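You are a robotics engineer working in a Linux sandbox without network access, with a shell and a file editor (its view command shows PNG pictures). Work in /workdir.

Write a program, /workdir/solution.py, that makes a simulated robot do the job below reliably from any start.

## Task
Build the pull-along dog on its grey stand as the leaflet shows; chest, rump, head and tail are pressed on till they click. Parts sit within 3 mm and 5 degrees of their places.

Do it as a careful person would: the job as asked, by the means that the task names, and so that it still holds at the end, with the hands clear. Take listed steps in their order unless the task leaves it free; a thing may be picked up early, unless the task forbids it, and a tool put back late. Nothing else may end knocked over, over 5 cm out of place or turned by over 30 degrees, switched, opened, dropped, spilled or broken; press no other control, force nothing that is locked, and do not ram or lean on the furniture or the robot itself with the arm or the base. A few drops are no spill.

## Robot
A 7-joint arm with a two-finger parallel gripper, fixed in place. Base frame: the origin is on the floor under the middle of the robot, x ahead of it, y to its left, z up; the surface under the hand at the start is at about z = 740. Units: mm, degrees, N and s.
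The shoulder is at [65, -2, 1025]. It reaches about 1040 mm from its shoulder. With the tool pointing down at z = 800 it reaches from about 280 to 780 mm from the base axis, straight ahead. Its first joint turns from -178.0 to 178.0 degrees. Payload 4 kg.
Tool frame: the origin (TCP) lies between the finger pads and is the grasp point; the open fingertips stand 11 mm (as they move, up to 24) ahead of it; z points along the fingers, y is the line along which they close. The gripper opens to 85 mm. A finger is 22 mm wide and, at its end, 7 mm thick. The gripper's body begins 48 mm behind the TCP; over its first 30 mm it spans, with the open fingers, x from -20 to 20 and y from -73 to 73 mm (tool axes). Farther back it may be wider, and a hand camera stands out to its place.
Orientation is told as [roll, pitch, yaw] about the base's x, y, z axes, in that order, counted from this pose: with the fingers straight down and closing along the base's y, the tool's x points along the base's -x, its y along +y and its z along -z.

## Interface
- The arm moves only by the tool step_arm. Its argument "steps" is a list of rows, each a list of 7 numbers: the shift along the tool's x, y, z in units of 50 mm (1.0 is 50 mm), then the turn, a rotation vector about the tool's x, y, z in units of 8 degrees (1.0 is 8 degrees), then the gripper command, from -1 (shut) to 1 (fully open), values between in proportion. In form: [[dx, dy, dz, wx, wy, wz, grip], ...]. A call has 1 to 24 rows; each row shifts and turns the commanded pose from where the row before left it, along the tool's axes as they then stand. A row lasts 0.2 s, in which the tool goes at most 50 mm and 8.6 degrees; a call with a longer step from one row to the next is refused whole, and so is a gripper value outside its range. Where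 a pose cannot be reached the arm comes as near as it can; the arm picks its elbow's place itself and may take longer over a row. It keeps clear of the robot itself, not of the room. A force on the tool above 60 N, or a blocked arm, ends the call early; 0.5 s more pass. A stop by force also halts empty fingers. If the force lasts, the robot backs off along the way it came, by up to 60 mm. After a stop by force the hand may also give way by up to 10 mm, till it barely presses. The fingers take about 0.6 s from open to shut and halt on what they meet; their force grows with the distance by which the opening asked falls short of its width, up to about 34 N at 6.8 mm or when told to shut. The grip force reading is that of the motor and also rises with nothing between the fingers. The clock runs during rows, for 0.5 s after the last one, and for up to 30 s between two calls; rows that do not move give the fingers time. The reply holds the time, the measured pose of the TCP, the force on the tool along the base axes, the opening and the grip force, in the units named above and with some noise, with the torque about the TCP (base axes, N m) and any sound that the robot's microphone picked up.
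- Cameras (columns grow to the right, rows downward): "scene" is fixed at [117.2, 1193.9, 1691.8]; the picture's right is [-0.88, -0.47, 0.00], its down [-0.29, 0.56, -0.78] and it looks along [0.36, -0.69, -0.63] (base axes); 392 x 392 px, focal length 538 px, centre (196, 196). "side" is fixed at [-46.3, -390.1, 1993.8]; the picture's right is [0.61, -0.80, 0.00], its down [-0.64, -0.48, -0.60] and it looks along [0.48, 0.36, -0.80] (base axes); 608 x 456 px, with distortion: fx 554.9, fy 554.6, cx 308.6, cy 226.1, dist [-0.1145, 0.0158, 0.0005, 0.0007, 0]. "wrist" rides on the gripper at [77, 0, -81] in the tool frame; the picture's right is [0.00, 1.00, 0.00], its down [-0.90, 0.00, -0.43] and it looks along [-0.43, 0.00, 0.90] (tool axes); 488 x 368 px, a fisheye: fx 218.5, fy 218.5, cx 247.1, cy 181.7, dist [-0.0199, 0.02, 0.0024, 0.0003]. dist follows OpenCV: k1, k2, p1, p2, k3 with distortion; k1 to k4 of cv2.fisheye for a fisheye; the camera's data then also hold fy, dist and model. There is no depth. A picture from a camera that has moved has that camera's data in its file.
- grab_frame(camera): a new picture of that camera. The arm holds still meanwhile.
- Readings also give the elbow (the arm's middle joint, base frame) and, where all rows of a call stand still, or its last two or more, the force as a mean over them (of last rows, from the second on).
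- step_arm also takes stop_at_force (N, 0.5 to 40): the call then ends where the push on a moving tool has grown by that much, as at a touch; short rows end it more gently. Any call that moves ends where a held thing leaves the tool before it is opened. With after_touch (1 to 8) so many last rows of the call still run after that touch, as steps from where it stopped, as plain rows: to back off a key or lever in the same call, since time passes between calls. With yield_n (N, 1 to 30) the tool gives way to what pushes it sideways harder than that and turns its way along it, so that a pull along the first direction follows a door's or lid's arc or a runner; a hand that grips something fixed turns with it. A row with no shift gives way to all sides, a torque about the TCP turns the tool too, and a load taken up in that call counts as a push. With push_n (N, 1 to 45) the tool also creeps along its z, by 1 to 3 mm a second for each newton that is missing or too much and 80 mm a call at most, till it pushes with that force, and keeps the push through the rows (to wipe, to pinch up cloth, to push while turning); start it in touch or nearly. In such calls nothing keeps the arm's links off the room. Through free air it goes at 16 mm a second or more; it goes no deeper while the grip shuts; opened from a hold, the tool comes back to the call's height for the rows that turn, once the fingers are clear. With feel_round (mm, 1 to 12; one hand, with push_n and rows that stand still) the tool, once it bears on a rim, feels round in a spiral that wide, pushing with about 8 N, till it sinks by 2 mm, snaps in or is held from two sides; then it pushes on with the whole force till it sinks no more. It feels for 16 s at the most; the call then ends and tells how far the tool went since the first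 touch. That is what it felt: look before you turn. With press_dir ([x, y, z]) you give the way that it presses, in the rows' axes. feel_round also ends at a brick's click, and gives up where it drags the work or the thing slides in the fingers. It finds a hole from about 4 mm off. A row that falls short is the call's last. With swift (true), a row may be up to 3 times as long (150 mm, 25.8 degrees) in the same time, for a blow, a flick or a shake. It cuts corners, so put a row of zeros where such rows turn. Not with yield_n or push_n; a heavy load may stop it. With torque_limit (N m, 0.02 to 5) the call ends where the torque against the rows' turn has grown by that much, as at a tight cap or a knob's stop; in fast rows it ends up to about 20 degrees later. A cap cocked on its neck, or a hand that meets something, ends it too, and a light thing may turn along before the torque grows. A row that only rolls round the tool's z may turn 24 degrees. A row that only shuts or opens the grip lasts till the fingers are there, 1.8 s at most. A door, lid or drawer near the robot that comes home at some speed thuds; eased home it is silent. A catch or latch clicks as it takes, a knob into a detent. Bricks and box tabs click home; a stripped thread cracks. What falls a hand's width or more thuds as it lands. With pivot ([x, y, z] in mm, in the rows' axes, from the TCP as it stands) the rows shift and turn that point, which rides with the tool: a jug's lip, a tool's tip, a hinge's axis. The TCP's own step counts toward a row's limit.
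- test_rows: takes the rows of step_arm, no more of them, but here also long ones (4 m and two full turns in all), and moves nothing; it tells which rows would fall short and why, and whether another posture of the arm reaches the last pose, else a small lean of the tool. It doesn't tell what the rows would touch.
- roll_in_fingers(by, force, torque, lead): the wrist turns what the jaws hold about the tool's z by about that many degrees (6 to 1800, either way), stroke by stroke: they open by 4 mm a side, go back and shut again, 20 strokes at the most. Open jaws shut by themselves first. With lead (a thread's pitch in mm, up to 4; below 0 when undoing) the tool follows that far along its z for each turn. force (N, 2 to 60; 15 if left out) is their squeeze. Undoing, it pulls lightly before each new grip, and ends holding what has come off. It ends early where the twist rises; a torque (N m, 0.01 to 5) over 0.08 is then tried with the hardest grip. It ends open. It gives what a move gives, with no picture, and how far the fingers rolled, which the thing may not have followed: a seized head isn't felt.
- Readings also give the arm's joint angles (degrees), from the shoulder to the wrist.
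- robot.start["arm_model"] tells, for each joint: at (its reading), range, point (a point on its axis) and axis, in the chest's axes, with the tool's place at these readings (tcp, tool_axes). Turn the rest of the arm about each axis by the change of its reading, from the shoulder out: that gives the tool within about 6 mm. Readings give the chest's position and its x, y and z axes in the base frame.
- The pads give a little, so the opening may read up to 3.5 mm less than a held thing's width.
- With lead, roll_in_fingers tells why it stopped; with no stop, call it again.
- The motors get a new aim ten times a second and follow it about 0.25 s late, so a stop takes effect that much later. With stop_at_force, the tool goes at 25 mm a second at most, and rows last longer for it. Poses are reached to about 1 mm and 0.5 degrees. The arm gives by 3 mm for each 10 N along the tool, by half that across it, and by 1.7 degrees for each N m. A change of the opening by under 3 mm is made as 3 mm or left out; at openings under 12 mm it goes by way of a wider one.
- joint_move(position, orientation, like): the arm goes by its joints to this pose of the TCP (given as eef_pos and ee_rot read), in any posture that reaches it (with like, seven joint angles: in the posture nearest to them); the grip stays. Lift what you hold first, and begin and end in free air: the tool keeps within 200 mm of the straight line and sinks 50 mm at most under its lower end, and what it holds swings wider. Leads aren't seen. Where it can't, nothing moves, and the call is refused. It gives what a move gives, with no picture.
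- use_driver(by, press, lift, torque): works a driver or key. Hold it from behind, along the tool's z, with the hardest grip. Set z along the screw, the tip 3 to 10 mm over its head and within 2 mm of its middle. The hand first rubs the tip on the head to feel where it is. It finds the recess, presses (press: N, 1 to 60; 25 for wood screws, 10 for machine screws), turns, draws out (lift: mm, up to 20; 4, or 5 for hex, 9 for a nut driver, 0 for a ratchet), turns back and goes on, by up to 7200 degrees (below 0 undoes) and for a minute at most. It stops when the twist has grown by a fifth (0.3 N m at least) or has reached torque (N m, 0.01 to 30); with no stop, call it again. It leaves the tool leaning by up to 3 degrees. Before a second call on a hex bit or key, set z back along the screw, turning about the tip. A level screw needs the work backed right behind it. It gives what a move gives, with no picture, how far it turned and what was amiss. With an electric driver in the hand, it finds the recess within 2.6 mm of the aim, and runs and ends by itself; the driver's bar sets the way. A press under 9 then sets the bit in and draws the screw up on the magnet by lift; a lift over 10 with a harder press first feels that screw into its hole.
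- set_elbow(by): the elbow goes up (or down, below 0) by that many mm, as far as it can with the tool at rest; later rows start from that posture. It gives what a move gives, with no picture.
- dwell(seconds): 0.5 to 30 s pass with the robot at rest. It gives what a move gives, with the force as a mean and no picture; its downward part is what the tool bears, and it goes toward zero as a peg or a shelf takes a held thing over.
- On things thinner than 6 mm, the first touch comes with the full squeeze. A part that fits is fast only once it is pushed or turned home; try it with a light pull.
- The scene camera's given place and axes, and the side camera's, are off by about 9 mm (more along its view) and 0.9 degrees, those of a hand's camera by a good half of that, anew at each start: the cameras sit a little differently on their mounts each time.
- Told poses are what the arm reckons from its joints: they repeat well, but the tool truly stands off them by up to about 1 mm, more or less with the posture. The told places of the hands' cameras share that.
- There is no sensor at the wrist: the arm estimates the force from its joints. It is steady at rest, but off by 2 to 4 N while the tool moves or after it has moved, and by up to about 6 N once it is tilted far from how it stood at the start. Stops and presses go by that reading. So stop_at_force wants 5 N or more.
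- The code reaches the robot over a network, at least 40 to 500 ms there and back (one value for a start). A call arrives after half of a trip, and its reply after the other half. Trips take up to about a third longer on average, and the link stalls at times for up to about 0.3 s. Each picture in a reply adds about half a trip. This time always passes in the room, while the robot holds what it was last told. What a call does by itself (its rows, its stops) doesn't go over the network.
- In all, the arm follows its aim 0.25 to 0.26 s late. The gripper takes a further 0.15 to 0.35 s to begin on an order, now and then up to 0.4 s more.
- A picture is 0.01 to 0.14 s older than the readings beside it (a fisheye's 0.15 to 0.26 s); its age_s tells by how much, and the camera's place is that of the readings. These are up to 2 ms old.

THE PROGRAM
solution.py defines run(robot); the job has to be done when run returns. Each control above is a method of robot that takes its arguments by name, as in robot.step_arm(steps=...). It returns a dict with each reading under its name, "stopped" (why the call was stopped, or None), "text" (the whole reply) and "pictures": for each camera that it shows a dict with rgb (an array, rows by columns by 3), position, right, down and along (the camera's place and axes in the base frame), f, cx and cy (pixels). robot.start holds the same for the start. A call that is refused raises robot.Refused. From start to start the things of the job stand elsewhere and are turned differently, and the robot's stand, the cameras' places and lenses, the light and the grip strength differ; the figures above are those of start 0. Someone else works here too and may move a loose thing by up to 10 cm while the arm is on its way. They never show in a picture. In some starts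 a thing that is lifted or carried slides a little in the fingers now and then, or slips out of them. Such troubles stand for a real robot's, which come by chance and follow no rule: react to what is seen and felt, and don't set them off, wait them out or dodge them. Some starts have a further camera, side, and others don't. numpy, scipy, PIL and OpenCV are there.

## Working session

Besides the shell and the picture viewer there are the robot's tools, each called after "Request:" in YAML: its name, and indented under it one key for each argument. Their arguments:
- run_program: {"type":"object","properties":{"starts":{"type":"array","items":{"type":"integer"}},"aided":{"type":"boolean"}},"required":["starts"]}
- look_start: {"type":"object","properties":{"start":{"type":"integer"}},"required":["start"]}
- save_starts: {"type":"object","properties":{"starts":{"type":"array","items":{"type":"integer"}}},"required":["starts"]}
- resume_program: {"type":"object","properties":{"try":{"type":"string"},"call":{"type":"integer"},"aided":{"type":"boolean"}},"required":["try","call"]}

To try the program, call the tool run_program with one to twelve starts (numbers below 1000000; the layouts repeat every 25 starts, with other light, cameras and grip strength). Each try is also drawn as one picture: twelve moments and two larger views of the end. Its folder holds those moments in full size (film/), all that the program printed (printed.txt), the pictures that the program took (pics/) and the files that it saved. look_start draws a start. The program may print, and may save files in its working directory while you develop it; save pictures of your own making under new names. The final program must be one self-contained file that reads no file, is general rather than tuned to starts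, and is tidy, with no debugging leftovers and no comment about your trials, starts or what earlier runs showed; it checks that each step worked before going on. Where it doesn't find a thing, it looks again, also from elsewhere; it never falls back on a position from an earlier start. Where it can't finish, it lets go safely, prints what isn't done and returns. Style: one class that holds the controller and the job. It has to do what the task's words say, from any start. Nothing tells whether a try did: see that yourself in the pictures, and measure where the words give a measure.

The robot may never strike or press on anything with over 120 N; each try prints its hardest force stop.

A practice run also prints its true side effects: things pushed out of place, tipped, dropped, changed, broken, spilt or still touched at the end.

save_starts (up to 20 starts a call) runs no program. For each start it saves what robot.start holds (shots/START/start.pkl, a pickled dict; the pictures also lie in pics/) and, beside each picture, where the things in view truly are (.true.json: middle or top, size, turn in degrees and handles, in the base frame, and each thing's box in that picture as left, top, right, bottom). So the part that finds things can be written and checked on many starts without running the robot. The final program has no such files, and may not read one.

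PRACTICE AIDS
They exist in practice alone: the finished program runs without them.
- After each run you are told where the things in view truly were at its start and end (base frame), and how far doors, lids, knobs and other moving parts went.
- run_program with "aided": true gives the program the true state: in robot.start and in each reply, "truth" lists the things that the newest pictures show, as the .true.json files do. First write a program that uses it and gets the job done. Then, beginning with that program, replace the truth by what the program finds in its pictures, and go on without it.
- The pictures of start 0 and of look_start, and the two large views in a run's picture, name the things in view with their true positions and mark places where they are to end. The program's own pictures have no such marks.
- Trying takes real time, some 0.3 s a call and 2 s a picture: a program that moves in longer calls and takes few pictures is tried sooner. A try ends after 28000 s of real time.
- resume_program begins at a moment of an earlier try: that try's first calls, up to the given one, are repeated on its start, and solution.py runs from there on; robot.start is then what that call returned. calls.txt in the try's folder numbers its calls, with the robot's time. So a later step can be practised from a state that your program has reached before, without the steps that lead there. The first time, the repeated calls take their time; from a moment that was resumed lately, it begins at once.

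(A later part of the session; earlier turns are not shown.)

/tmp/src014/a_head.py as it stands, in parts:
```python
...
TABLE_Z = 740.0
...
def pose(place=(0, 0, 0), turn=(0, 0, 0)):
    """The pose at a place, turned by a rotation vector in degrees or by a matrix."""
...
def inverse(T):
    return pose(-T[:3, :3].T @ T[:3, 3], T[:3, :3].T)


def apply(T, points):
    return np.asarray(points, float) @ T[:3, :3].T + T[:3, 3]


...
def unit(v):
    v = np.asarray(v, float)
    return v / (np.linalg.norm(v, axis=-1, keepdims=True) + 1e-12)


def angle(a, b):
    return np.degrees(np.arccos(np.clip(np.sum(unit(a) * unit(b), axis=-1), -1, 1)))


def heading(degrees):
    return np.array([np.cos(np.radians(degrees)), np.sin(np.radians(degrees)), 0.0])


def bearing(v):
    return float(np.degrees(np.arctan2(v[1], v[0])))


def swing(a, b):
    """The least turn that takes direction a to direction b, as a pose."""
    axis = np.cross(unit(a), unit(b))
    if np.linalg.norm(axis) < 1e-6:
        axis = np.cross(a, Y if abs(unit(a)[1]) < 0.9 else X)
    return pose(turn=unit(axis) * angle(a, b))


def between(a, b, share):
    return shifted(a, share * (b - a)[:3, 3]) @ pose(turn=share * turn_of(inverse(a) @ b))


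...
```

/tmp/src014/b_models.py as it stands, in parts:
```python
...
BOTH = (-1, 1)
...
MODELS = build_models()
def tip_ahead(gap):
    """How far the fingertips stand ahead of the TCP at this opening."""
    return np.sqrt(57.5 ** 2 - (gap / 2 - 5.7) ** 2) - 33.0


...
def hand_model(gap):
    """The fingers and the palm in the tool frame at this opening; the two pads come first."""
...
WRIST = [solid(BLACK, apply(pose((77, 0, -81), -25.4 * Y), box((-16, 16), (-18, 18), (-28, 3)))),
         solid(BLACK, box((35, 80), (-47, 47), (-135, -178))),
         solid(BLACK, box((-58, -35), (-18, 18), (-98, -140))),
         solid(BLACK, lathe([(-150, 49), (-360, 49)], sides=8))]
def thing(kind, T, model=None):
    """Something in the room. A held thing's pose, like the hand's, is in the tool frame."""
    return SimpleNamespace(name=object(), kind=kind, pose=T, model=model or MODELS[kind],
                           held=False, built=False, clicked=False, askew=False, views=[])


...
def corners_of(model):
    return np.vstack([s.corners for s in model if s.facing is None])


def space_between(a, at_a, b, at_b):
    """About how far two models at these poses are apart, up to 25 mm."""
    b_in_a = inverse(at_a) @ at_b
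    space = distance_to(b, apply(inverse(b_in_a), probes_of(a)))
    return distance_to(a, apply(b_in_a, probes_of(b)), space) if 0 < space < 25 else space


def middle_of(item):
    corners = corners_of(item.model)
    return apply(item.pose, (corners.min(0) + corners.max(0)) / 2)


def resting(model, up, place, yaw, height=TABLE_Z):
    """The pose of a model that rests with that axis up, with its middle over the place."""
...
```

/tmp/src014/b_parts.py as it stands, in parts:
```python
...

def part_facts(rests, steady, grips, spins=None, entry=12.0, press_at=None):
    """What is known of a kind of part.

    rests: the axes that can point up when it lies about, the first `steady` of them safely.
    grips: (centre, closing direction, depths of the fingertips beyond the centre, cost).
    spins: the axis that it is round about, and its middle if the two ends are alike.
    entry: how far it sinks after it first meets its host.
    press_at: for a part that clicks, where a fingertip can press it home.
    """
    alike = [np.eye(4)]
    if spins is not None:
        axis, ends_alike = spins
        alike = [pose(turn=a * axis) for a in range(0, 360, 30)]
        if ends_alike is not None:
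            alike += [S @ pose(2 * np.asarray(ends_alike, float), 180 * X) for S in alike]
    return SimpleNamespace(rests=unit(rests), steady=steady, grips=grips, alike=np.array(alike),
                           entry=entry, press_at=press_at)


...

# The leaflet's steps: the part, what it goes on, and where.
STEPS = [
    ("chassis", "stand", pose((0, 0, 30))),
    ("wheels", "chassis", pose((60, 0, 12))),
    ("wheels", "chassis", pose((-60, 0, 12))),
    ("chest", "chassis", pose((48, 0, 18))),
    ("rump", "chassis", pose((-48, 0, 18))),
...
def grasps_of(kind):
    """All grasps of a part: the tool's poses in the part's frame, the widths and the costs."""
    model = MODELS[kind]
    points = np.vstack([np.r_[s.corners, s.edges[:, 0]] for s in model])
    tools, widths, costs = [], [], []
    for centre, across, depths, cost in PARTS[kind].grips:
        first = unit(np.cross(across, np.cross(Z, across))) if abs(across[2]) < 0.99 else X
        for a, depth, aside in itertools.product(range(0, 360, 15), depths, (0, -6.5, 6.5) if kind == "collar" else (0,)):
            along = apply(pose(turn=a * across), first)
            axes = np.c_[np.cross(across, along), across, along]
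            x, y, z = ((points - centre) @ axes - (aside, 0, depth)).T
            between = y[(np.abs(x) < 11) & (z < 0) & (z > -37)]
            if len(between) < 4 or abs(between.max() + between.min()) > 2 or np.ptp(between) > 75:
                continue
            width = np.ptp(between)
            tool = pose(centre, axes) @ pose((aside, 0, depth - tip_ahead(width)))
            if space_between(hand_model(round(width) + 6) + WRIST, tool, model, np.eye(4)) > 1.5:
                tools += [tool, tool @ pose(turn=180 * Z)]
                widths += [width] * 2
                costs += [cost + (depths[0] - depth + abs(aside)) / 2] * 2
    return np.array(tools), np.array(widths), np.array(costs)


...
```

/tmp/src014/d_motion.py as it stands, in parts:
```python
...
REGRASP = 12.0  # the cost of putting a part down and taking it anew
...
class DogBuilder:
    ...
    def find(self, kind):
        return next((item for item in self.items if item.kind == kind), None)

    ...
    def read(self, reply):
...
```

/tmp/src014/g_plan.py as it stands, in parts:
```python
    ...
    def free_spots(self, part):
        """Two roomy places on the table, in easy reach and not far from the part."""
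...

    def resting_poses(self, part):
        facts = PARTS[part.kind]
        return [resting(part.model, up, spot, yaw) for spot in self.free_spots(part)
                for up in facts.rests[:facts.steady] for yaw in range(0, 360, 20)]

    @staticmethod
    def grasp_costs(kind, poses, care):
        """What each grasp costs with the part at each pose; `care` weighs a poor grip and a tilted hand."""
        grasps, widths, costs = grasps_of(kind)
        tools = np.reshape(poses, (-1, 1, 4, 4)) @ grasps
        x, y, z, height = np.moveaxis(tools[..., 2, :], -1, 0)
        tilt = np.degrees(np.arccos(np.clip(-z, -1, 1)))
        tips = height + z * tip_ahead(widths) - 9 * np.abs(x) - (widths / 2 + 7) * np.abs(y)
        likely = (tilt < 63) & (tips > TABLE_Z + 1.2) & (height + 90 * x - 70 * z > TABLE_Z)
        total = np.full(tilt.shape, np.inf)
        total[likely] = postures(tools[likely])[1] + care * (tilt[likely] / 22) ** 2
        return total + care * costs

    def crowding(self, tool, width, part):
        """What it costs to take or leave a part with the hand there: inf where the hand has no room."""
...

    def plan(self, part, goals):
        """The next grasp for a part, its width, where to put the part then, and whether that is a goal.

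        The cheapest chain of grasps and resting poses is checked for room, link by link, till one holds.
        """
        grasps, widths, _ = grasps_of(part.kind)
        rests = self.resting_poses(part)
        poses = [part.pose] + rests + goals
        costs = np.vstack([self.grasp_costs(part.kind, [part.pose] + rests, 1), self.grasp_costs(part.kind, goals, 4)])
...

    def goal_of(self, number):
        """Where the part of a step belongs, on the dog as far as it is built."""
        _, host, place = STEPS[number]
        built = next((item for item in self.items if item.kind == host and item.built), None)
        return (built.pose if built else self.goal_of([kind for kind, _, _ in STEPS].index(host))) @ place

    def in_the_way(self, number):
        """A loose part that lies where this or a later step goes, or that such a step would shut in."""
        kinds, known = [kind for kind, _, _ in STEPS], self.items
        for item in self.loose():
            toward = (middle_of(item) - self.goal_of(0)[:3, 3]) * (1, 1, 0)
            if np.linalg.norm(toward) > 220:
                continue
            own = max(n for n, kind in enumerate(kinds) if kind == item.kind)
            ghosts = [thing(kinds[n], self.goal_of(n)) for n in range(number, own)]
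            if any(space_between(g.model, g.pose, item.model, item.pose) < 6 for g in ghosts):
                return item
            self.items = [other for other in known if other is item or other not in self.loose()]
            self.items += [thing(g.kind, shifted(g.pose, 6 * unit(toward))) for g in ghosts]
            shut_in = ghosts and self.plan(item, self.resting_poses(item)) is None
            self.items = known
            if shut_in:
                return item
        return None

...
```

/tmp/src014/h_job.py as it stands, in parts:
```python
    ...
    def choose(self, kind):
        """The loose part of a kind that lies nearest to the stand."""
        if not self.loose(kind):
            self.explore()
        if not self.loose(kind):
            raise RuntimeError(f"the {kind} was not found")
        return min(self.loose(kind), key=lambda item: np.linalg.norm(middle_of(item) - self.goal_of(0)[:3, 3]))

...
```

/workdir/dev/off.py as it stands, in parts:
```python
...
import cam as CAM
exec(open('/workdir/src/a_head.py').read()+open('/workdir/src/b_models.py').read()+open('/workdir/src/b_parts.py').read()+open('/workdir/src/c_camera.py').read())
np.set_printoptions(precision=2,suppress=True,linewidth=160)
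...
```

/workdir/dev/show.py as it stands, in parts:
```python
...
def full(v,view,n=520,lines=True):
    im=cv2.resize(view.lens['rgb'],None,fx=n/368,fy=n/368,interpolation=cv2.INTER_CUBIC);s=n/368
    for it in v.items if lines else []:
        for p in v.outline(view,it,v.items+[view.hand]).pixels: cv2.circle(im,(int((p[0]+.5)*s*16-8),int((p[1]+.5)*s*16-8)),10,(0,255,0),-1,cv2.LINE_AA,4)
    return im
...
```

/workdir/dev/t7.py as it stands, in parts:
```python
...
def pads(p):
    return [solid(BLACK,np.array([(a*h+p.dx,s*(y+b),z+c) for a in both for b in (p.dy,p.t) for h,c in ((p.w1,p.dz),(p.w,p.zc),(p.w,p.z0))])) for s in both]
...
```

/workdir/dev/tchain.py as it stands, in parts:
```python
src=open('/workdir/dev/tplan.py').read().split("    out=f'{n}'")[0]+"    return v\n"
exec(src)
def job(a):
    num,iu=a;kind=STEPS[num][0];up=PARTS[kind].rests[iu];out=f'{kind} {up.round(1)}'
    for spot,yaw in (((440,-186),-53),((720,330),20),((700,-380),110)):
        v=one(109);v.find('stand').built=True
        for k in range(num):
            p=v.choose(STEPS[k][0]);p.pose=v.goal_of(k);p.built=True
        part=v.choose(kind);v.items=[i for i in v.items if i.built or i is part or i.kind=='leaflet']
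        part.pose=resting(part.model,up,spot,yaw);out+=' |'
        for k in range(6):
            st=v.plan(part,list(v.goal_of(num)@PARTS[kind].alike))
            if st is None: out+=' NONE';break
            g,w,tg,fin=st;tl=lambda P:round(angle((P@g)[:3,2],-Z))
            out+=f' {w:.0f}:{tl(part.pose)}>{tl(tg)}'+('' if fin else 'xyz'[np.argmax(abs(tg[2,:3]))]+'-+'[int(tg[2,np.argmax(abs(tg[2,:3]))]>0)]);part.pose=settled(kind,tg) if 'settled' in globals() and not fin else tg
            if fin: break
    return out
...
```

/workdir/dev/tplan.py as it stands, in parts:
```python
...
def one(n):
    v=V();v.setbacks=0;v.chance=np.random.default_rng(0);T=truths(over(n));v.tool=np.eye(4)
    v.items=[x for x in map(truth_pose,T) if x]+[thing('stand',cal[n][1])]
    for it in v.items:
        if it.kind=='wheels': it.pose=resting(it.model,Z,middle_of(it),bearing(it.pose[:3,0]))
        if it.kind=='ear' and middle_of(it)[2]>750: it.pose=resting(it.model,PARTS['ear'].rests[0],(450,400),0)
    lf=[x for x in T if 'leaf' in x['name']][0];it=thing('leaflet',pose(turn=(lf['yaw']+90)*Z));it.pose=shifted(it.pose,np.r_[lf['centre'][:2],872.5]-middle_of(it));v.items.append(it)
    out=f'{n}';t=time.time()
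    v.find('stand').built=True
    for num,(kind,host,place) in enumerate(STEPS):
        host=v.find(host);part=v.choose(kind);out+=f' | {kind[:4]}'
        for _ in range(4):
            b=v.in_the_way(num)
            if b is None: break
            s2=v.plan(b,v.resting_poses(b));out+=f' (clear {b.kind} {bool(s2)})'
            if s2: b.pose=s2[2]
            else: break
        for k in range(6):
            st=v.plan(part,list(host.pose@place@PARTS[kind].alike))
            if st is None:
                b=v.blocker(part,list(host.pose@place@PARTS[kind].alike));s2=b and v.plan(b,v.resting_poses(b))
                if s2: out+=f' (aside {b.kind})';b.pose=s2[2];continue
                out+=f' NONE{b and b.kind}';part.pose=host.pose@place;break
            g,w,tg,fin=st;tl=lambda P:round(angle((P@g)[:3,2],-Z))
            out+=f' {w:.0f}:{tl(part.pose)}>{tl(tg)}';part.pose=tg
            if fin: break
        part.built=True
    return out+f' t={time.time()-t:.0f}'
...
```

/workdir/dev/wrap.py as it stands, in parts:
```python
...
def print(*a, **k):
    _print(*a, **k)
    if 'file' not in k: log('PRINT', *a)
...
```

```bash
cd /workdir; python - <<'E'
def sub(f,a,b,n=1):
    s=open(f).read(); assert a in s,(f,a); open(f,'w').write(s.replace(a,b) if n==0 else s.replace(a,b,n))
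s=open('src/b_parts.py').read()
a=s.index('def part_facts');b=s.index("# The leaflet's steps")
s=s[:a]+'''def part_facts(rests, steady, grips, topples=(), spins=None, low=False, entry=12.0, swerve=(0, 0, 0), press_at=None):
    """What is known of a kind of part.

    rests: the axes that can point up when it lies about; it may be put down with the first `steady` of them.
    grips: (centre, closing direction, depths of the fingertips beyond the centre, cost).
    topples: (axis that points up when it is let go, axis that points up once it has tipped over).
    spins: the axis that it is round about, and its middle if the two ends are alike.
    low: it lies so low that a tilted hand has to take it with a corner of the pads.
    entry: how far it sinks after it first meets its host; swerve: how far aside it has to come down.
    press_at: for a part that clicks, where a fingertip can press it home.
    """
    alike = [np.eye(4)]
    if spins is not None:
        axis, middle = spins
        alike = [pose(turn=a * axis) for a in range(0, 360, 30)]
        if middle is not None:
            alike += [S @ pose(2 * np.asarray(middle, float), 180 * X) for S in alike]
    return SimpleNamespace(rests=unit(rests), placings=unit([(up, up) for up in rests[:steady]] + list(topples)),
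                           grips=grips, alike=np.array(alike), asides=(0, -6.5, 6.5) if low else (0,),
                           entry=entry, swerve=np.array(swerve), press_at=press_at)


def askance(centres, across, up, depth):
    """Grips that are turned against a part's faces, for where the arm cannot reach it squarely."""
    return [(centre, apply(pose(turn=a * up), across), (depth,), 14) for centre in centres for a in (-30, 30)]


ROUND_Z = [heading(a) for a in range(0, 180, 30)]
PARTS = {
    "chassis": part_facts(
        [Z, Y, -Y, (0, 0.6, -0.8), (0, -0.6, -0.8)], 1,
        [((x, 0, 9), Y, (6.5, 2, -2), cost) for x, cost in ((-29, 0), (29, 0), (0, 2), (-45, 2), (45, 2))]
        + [((x, 0, 25), X, (3, -2), 10) for x in (33, -17)] + [((8, 12 * s, 9), Z, (6, 2), 6) for s in BOTH],
        topples=[((0, 0.72 * s, 0.69), Z) for s in BOTH] + [((0, 0.98 * s, -0.17), s * Y) for s in BOTH], entry=10),
    "wheels": part_facts(
        [Z, Y], 1,
        [((0, 0, 0), Y, (12,), 0)] + [((0, y, 0), d[[0, 2, 1]], (8,), 8 + abs(y) / 5) for y in (0, -29, 29) for d in ROUND_Z],
        spins=(Y, (0, 0, 0)), entry=9),
    "chest": part_facts(
        [Z, Y, -Y, X, -X, (0.56, 0, -0.83)], 5,
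        [((x, 0, 28), Y, (8, 2), abs(x - 8) / 8) for x in (8, -20)] + [((x, 0, 22), Z, (10, 2), 3) for x in (-10, -28)]
        + [((20, 0, z), d, (7, 2), 2) for z in (57, 62) for d in (X, Y)]
        + askance([(-20, 8 * s, 22) for s in BOTH], Z, Y, 6) + askance([(-15, 0, 30)], Y, Z, 6), press_at=(-10, 0, 44)),
    "rump": part_facts(
        [Z, Y, -Y, X, -X, -Z], 6,
        [((x, 0, z), d, (8, 2), abs(x) / 8 + 3 * d[2]) for x in (0, -22, 22) for z, d in ((28, Y), (22, Z))]
        + askance([(10, 8 * s, 22) for s in BOTH], Z, Y, 6) + askance([(4, 0, 30)], Y, Z, 6), press_at=(2, 0, 44)),
    "collar": part_facts(
        [Z, X], 1, [((0, 0, 5), d, (3.5, 1), 0) for d in ROUND_Z], spins=(Z, (0, 0, 5)), low=True, entry=26),
    "head": part_facts(
        [Z, Y, -Y, X, -Z], 5,
        [((0, 0, z), d, (10, 3), 3 * d[2]) for z, d in ((21, Y), (28, Y), (21, Z))]
        + [((0, 0, 34), heading(40 * s), (5, 2), 12) for s in BOTH], entry=16, press_at=(3, 0, 42)),
    "ear": part_facts(
        [(0, 0.883, 0.469), -Y, -Z, (0.99, 0, 0.13), (-0.99, 0, 0.13)], 2,
        [((0, 2, 4), X, (3, 1.5), 0), ((0, 8, 3), X, (5, 1.5), 4), ((0, 13, -8), X, (5,), 5), ((0, 13, -25), X, (4, 1), 3),
         ((0, 5, 3), Y, (2.5,), 7), ((0, 5.2, -14.2), unit((0, -0.44, 0.9)), (4,), 7)],
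        topples=[((0, 0.26, 0.97), (0, 0.883, 0.469))], low=True, swerve=(0, 5, 0)),
    "tail": part_facts(
        [(1, 0, -0.045)], 1, [((0, 0, 46.5), d, (8, 4), 0) for d in ROUND_Z], spins=(Z, None), low=True, press_at=(0, 0, 54)),
}

'''+s[b:]
s=s.replace('(0, -6.5, 6.5) if kind == "collar" else (0,)','PARTS[kind].asides')
open('src/b_parts.py','w').write(s)
s=open('src/b_models.py').read()
s+='''def tipped(model, T, up):
    """The pose in which a model comes to rest from this one, with that axis up."""
    return resting(model, up, middle_of(thing(None, T, model)),
                   bearing((swing(T[:3, :3] @ up, Z) @ T @ inverse(swing(up, Z)))[:3, 0]))


'''
open('src/b_models.py','w').write(s)
f='src/g_plan.py'
sub(f,'''    def resting_poses(self, part):
        facts = PARTS[part.kind]
        return [resting(part.model, up, spot, yaw) for spot in self.free_spots(part)
                for up in facts.rests[:facts.steady] for yaw in range(0, 360, 20)]
''','''    def placings(self, part):
        """The poses in which a part can be let go on the table, and those in which it then comes to rest."""
        let_go = [(resting(part.model, up, spot, yaw), then) for spot in self.free_spots(part)
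                  for up, then in PARTS[part.kind].placings for yaw in range(0, 360, 20)]
        return [T for T, _ in let_go], [tipped(part.model, T, then) for T, then in let_go]
''')
s=open(f).read()
a=s.index('    def plan(');b=s.index('    def goal_of')
s=s[:a]+'''    def plan(self, part, goals=None):
        """The next grasp for a part, on its way to one of the goals or else to a free spot; None if there is none.

        The cheapest chain of grasps and placings is checked for room, link by link, till one holds.
        """
        grasps, widths, _ = grasps_of(part.kind)
        let_go, rests = self.placings(part)
        count = len(rests)
        poses = [rests + [part.pose], let_go + list(goals or [])]  # where it is taken, and where it is left
        taking = self.grasp_costs(part.kind, poses[0], 1) + 3 * self.setbacks * self.chance.random(len(grasps))
        leaving = self.grasp_costs(part.kind, let_go, 1)
        leaving += [[angle(a[2, :3], b[2, :3]) / 4] for a, b in zip(let_go, rests)]
        if goals:
            leaving = np.vstack([leaving, self.grasp_costs(part.kind, goals, 4)])
        costs, checked, known = (taking, leaving), set(), {}
        for _ in range(1500):
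            after = np.r_[np.full(count, np.inf if goals else 0.0), np.zeros(len(leaving) - count)]
            onward = (leaving + after[:, None]).min(0)
            for _ in range(4 if goals else 0):
                after[:count] = REGRASP + (taking[:count] + onward).min(1)
                onward = (leaving + after[:, None]).min(0)
            if np.isinf(taking[count] + onward).all():
                break
            chain, at = [], count
            while not chain or goals and at < count:
                grasp = np.argmin(taking[at] + onward)
                chain += [(0, at, grasp), (1, at := np.argmin(leaving[:, grasp] + after), grasp)]
            if checked.issuperset(chain):
                _, at, grasp = chain[1]
                return SimpleNamespace(grasp=grasps[grasp], width=widths[grasp], target=poses[1][at],
                                       rest=rests[at] if at < count else None, last=len(chain) == 2)
            for side, at, grasp in set(chain) - checked:
                tool = poses[side][at] @ grasps[grasp]
                key = (tool.round(1) + 0.0).tobytes()
                known[key] = known[key] if key in known else self.crowding(tool, widths[grasp], part)
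                costs[side][at, grasp] += known[key]
                checked.add((side, at, grasp))
        return None

'''+s[b:]
s=s.replace('self.plan(item, self.resting_poses(item))','self.plan(item)')
open(f,'w').write(s)
sub('dev/tchain.py',"g,w,tg,fin=st;","g,w,tg,fin=st.grasp,st.width,st.target,st.last;")
sub('dev/tchain.py',"part.pose=settled(kind,tg) if 'settled' in globals() and not fin else tg","part.pose=tg if fin else st.rest")
sub('dev/tplan.py',"g,w,tg,fin=st;","g,w,tg,fin=st.grasp,st.width,st.target,st.last;")
sub('dev/tplan.py',";part.pose=tg\n",";part.pose=tg if fin else st.rest\n")
sub('dev/tplan.py',"v.plan(b,v.resting_poses(b))","v.plan(b)",0)
sub('dev/tplan.py',"s2[2]","s2.rest",0)
E
time timeout 570 python dev/tchain.py 0 1 8 9;  python dev/tplan.py 101 114 106 107
```

```text
chassis [0. 0. 1.] | 40:0>0 | 40:0>0 | 40:15>15
chassis [0. 1. 0.] | 18:0>44y+ 40:0>0 | 18:15>46y+ 40:0>0 | 18:15>46y+ 40:0>0
chassis [-0. -1. -0.] | 18:0>44y- 40:0>0 | 18:15>46y- 40:0>0 | 18:15>46y- 40:0>0
chassis [ 0.   0.6 -0.8] | 18:53>44y+ 40:0>0 | 18:55>46y+ 40:0>0 | NONE
chassis [ 0.  -0.6 -0.8] | 18:53>44y- 40:0>0 | 18:59>51y- 40:0>0 | 18:53>44y- 40:0>0
wheels [0. 0. 1.] | 70:0>0 | 70:30>0 | 70:30>0
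wheels [0. 1. 0.] | 39:45>45z+ 70:0>0 | NONE | NONE
ear [0.  0.9 0.5] | 19:47>15 | NONE | 20:13>13y+ 19:62>0
ear [-0. -1. -0.] | 17:45>45 | NONE | 17:45>45
ear [-0. -0. -1.] | NONE | NONE | NONE
ear [1.  0.  0.1] | 21:23>61z+ 19:47>15 | 21:38>47z+ 19:62>0 | NONE
ear [-1.   0.   0.1] | 21:38>47z+ 19:62>0 | NONE | 21:38>47z+ 19:62>0
tail [ 1.  0. -0.] | 18:3>3x+ 18:63>30 | 18:63>30 | 18:12>12x+ 18:63>30
101 | chas 40:0>0 | whee 70:0>0 | whee 70:0>0 | ches 14:60>30 40:0>0 | rump 40:0>0 | coll 38:15>15 | head 40:0>0 | ear 19:47>15 | ear 19:2>2 19:62>0 | tail 18:0>0 t=14
114 | chas (clear ear True) 40:0>0 | whee 70:0>0 | whee 70:0>0 | ches NONENone | rump 40:0>0 | coll 38:15>15 | head 40:0>0 | ear 19:47>15 | ear 21:28>28 19:47>15 | tail 18:0>0 t=21
106 | chas (clear wheels True) 40:0>0 | whee 70:0>0 | whee 70:0>0 | ches 14:0>0 14:45>45 40:0>0 | rump 40:0>0 | coll 38:30>30 38:0>0 | head 40:30>30 | ear NONENone | ear 20:13>13 19:47>15 | tail 18:0>0 t=16
107 | chas 40:0>0 | whee 70:0>0 | whee 70:0>0 | ches 14:0>0 14:45>45 40:0>0 | rump 40:0>0 | coll 38:0>0 | head 57:45>45 40:0>0 | ear 20:2>2 19:47>15 | ear 20:2>2 19:62>0 | tail 18:15>15 t=11
real	0m16.755s
user	0m30.805s
sys	0m0.890s
```

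```bash
cd /workdir; cat > /tmp/d2.py <<'E'
src=open('/workdir/dev/tplan.py').read().split("    out=f'{n}'")[0]+"    return v\n"
exec(src)
def case(num,iu,spot,yaw):
    kind=STEPS[num][0];v=one(109);v.find('stand').built=True
    for k in range(num):
        p=v.choose(STEPS[k][0]);p.pose=v.goal_of(k);p.built=True
    part=v.choose(kind);v.items=[i for i in v.items if i.built or i is part or i.kind=='leaflet']
    part.pose=resting(part.model,PARTS[kind].rests[iu],spot,yaw)
    N=Counter();cr=v.crowding
    def c(tool,w,p):
        r=cr(tool,w,p);where='start' if np.linalg.norm(tool[:2,3]-spot)<70 else 'goal' if tool[2,3]>860 else 'mid';N[where,np.isfinite(r)]+=1;return r
    v.crowding=c;t=time.time();st=v.plan(part,list(v.goal_of(num)@PARTS[kind].alike));print(kind,iu,spot,st is not None,dict(N),round(time.time()-t,1),len(grasps_of(kind)[0]),np.isfinite(v.grasp_costs(kind,[part.pose],1)).sum())
case(8,0,(720,330),20);case(8,2,(440,-186),20);case(1,1,(700,-380),110);case(8,3,(700,-380),110)
G,W,C=grasps_of('chest');print(Counter(zip(W.round(),C)))
G,W,C=grasps_of('ear');print(Counter(zip(W.round(),C)))
E
python /tmp/d2.py | sed 's/np\.[A-Za-z0-9_]*(\([^)]*\))/\1/g'
```

```text
ear 0 (720, 330) False {} 1.4 1292 0
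ear 2 (440, -186) False {} 0.4 1292 184
wheels 1 (700, -380) False {('start', np.True_): 50, ('mid', np.False_): 22} 1.3 744 70
ear 3 (700, -380) False {} 0.4 1292 42
Counter({(14.0, 4.5): 102, (14.0, 2.0): 100, (44.0, 7.0): 66, (44.0, 3.0): 58, (40.0, 6.5): 36, (40.0, 3.5): 34, (40.0, 3.0): 30, (40.0, 0.0): 28, (62.0, 14.0): 8, (58.0, 14.0): 8, (40.0, 2.0): 6, (40.0, 4.5): 6})
Counter({(26.0, 6.25): 96, (26.0, 7.75): 96, (21.0, 10.25): 96, (48.0, 10.25): 96, (26.0, 3.0): 48, (26.0, 4.5): 48, (21.0, 7.0): 48, (48.0, 7.0): 48, (20.0, 7.25): 42, (17.0, 3.25): 40, (17.0, 4.0): 40, (26.0, 8.25): 36, (23.0, 8.25): 36, (19.0, 9.0): 28, (26.0, 4.0): 24, (22.0, 4.0): 22, (20.0, 4.0): 18, (24.0, 5.0): 18, (26.0, 3.25): 16, (26.0, 7.25): 16, (26.0, 9.0): 16, (20.0, 0.0): 14, (17.0, 0.75): 14, (26.0, 5.0): 14, (24.0, 8.25): 14, (22.0, 3.25): 12, (21.0, 4.0): 12, (17.0, 0.0): 12, (20.0, 9.0): 12, (19.0, 3.25): 10, (20.0, 0.75): 10, (23.0, 7.25): 10, (19.0, 5.75): 10, (25.0, 5.0): 10, (26.0, 0.0): 8, (26.0, 0.75): 8, (19.0, 4.0): 8, (26.0, 5.75): 8, (22.0, 5.75): 8, (23.0, 9.0): 8, (19.0, 7.25): 8, (17.0, 9.0): 8, (25.0, 8.25): 8, (24.0, 3.25): 6, (24.0, 4.0): 6, (23.0, 4.0): 6, (18.0, 4.0): 6, (21.0, 7.25): 6, (24.0, 7.25): 6, (24.0, 9.0): 6, (20.0, 5.75): 6, (18.0, 9.0): 6, (23.0, 5.0): 6, (20.0, 3.25): 4, (21.0, 0.0): 4, (21.0, 0.75): 4, (18.0, 3.25): 4, (19.0, 0.75): 4, (19.0, 0.0): 4, (18.0, 0.75): 4, (25.0, 7.25): 4, (25.0, 9.0): 4, (22.0, 7.25): 4, (23.0, 5.75): 4, (21.0, 9.0): 4, (21.0, 5.75): 4, (18.0, 5.75): 4, (24.0, 0.0): 2, (24.0, 0.75): 2, (22.0, 0.0): 2, (22.0, 0.75): 2, (23.0, 3.25): 2, (21.0, 3.25): 2, (18.0, 0.0): 2, (25.0, 4.0): 2, (25.0, 5.75): 2, (22.0, 9.0): 2, (22.0, 8.25): 2})
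```

```bash
cd /workdir; python - <<'E'
def sub(f,a,b,n=1):
    s=open(f).read(); assert a in s,(f,a); open(f,'w').write(s.replace(a,b) if n==0 else s.replace(a,b,n))
f='src/b_parts.py'
sub(f,'''            if len(between) < 4 or abs(between.max() + between.min()) > 2 or np.ptp(between) > 75:
                continue
            width = np.ptp(between)
            tool = pose(centre, axes) @ pose((aside, 0, depth - tip_ahead(width)))''','''            if len(pinched) < 4:
                continue
            width, off = np.ptp(pinched), (pinched.max() + pinched.min()) / 2
            if width > 75 or abs(off) > (8 if cost == ASKANCE else 1):
                continue
            tool = pose(centre, axes) @ pose((aside, off, depth - tip_ahead(width)))''')
sub(f,'between = y[(np.abs','pinched = y[(np.abs')
sub(f,'(depth,), 14) for centre','(depth,), ASKANCE) for centre')
sub(f,'ROUND_Z = [','ASKANCE = 14\nROUND_Z = [')
sub(f,'(0, -0.6, -0.8)], 1,','(0, -0.6, -0.8)], 3,')
sub(f,'''        [Z, Y], 1,''','''        [Z, Y], 2,''')
sub(f,'(-0.99, 0, 0.13)], 2,','(-0.99, 0, 0.13)], 5,')
sub(f,'(0, -0.44, 0.9)), (4,), 7)]','(0, -0.44, 0.9)), (3.5, 1), 7)]')
sub(f,'topples=[((0, 0.26, 0.97), (0, 0.883, 0.469))]','topples=[(up, (0, 0.883, 0.469)) for up in ((0, 0.26, 0.97), (0, 0.97, 0.26))]')
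f='src/g_plan.py'
sub(f,'''        likely = (tilt < 63) & (tips > TABLE_Z + 1.2) & (height + 90 * x - 70 * z > TABLE_Z)
''','''        likely = (tilt < 63) & (tips > TABLE_Z + 1.2)
        likely[likely] = (tools[likely, 2, :3] @ corners_of(WRIST).T).min(1) + height[likely] > TABLE_Z + 5
''')
sub(f,'(widths / 2 + 7) * np.abs(y)','(widths / 2 + 11) * np.abs(y)')
E
time timeout 570 python dev/tchain.py 0 1 8 9;  python dev/tplan.py 101 114 106 107
```

```text
chassis [0. 0. 1.] | 40:0>0 | 40:0>0 | 40:15>15
chassis [0. 1. 0.] | 18:0>44y+ 40:0>0 | 18:15>46y+ 40:0>0 | 18:15>46y+ 40:0>0
chassis [-0. -1. -0.] | 18:0>44y- 40:0>0 | 18:15>46y- 40:0>0 | 18:15>46y- 40:0>0
chassis [ 0.   0.6 -0.8] | 18:53>44y+ 40:0>0 | 18:55>46y+ 40:0>0 | NONE
chassis [ 0.  -0.6 -0.8] | 18:53>44y- 40:0>0 | 18:59>51y- 40:0>0 | 18:53>44y- 40:0>0
wheels [0. 0. 1.] | 70:0>0 | 70:30>0 | 70:30>0
wheels [0. 1. 0.] | 39:45>45z+ 70:0>0 | 44:15>15y+ 39:45>45z+ 70:0>0 | 44:15>15y+ 39:45>45z+ 70:0>0
ear [0.  0.9 0.5] | 19:47>15 | 48:15>15y+ 19:62>0 | 20:13>13y+ 19:62>0
ear [-0. -1. -0.] | 17:45>45 | NONE | 17:45>45
ear [-0. -0. -1.] | 26:45>60y+ 19:62>0 | 21:15>15z- 26:60>45y+ 19:62>0 | 26:15>15z- 26:60>45y+ 19:62>0
ear [1.  0.  0.1] | 48:27>60y+ 19:47>15 | 21:38>47z+ 19:62>0 | 48:27>60y+ 19:47>15
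ear [-1.   0.   0.1] | 21:38>47z+ 19:62>0 | 48:7>7x- 21:38>47z+ 19:62>0 | 21:38>47z+ 19:62>0
tail [ 1.  0. -0.] | 18:3>3x+ 18:63>30 | 18:63>30 | 18:12>12x+ 18:63>30
101 | chas 40:0>0 | whee 70:0>0 | whee 70:0>0 | ches 14:60>30 40:0>0 | rump 40:0>0 | coll 38:15>15 | head 40:0>0 | ear 19:47>15 | ear 19:2>2 19:62>0 | tail 18:0>0 t=22
114 | chas (clear ear True) 40:0>0 | whee 70:0>0 | whee 70:0>0 | ches NONENone | rump 40:0>0 | coll 38:15>15 | head 40:0>0 | ear 19:47>15 | ear 21:28>28 19:47>15 | tail 18:0>0 t=17
106 | chas (clear wheels True) 40:0>0 | whee 70:0>0 | whee 70:0>0 | ches 14:0>0 14:45>45 40:0>0 | rump 40:0>0 | coll 38:30>30 38:0>0 | head 40:30>30 | ear 48:15>15 19:47>15 | ear 20:13>13 19:47>15 | tail 18:0>0 t=16
107 | chas 40:0>0 | whee 70:0>0 | whee 70:0>0 | ches 14:0>0 14:45>45 40:0>0 | rump 40:0>0 | coll 38:0>0 | head 57:45>45 40:0>0 | ear 20:2>2 19:47>15 | ear 20:2>2 19:62>0 | tail 18:15>15 t=17
real	0m30.980s
user	0m56.604s
sys	0m1.476s
```

```bash
cd /workdir; cat > /tmp/d3.py <<'E'
exec(open('/workdir/dev/off.py').read())
model=MODELS['chest'];points = np.vstack([np.r_[s.corners, s.edges[:, 0]] for s in model])
for centre,across,depths,cost in askance([(-20,-8,22),(-30,-10,22),(0,-10,22)],Z,Y,6):
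    out=f'{centre} {across.round(1)}'
    for t in (-45,-30,0,30,45):
        along=apply(pose(turn=t*across),Y);axes=np.c_[np.cross(across, along), across, along]
        x,y,z=((points-centre)@axes-(0,0,6)).T;p=y[(np.abs(x) < 11) & (z < 0) & (z > -37)]
        w,off=np.ptp(p),(p.max()+p.min())/2;tool=pose(centre,axes)@pose((0,off,6-tip_ahead(min(w,85))))
        out+=f' | {t} w{w:.0f} off{off:.0f} sp{space_between(hand_model(min(round(w)+6,85))+WRIST,tool,model,np.eye(4)):.1f}'
    print(out)
E
python /tmp/d3.py
```

```text
(-20, -8, 22) [-0.5  0.   0.9] | -45 w60 off3 sp-0.0 | -30 w61 off2 sp0.7 | 0 w62 off-0 sp1.8 | 30 w64 off-4 sp0.6 | 45 w68 off-7 sp-0.1
(-20, -8, 22) [0.5 0.  0.9] | -45 w91 off13 sp-1.3 | -30 w94 off14 sp-2.1 | 0 w92 off15 sp-3.4 | 30 w90 off17 sp-4.8 | 45 w90 off18 sp-5.7
(-30, -10, 22) [-0.5  0.   0.9] | -45 w56 off-0 sp0.9 | -30 w56 off-0 sp0.7 | 0 w59 off-2 sp2.4 | 30 w63 off-4 sp1.9 | 45 w67 off-6 sp1.8
(-30, -10, 22) [0.5 0.  0.9] | -45 w56 off0 sp0.8 | -30 w56 off0 sp0.6 | 0 w58 off2 sp2.0 | 30 w63 off4 sp2.1 | 45 w67 off6 sp1.9
(0, -10, 22) [-0.5  0.   0.9] | -45 w68 off6 sp1.0 | -30 w64 off4 sp0.6 | 0 w62 off0 sp2.3 | 30 w64 off-4 sp0.7 | 45 w68 off-5 sp1.1
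(0, -10, 22) [0.5 0.  0.9] | -45 w95 off8 sp-3.2 | -30 w91 off10 sp-1.2 | 0 w86 off12 sp-0.8 | 30 w83 off13 sp-1.5 | 45 w83 off13 sp-1.4
```

```bash
cd /workdir; ls; wc -l src/*.py dev/*.py; cat build.sh
```

```text
build.sh
dev
pics
runs
shots
solution.py
src
start0
    83 src/a_head.py
   193 src/b_models.py
   172 src/b_parts.py
    61 src/c_camera.py
   153 src/d_motion.py
   167 src/e_vision.py
   230 src/f_find.py
   127 src/g_plan.py
   240 src/h_job.py
    38 dev/ba.py
    34 dev/base.py
    60 dev/cam.py
    22 dev/cik.py
     9 dev/closeups.py
    10 dev/collect.py
    27 dev/kin.py
    10 dev/mont.py
    45 dev/off.py
    72 dev/pfit.py
    14 dev/sheet.py
    37 dev/show.py
    19 dev/stats.py
    22 dev/stats2.py
    15 dev/stats3.py
    11 dev/t1.py
    15 dev/t2.py
    14 dev/t3.py
    10 dev/t4.py
    15 dev/t5.py
    17 dev/t6.py
    20 dev/t7.py
     8 dev/t8.py
    10 dev/t9.py
    11 dev/tab.py
    21 dev/tchain.py
    24 dev/tfind.py
    36 dev/tplan.py
    73 dev/wrap.py
  2145 total
#!/bin/bash
cd /workdir; cat src/[a-h]_*.py > solution.py
[ "$1" = final ] || cat dev/wrap.py >> solution.py
python -c "import ast;ast.parse(open('/workdir/solution.py').read())"
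```

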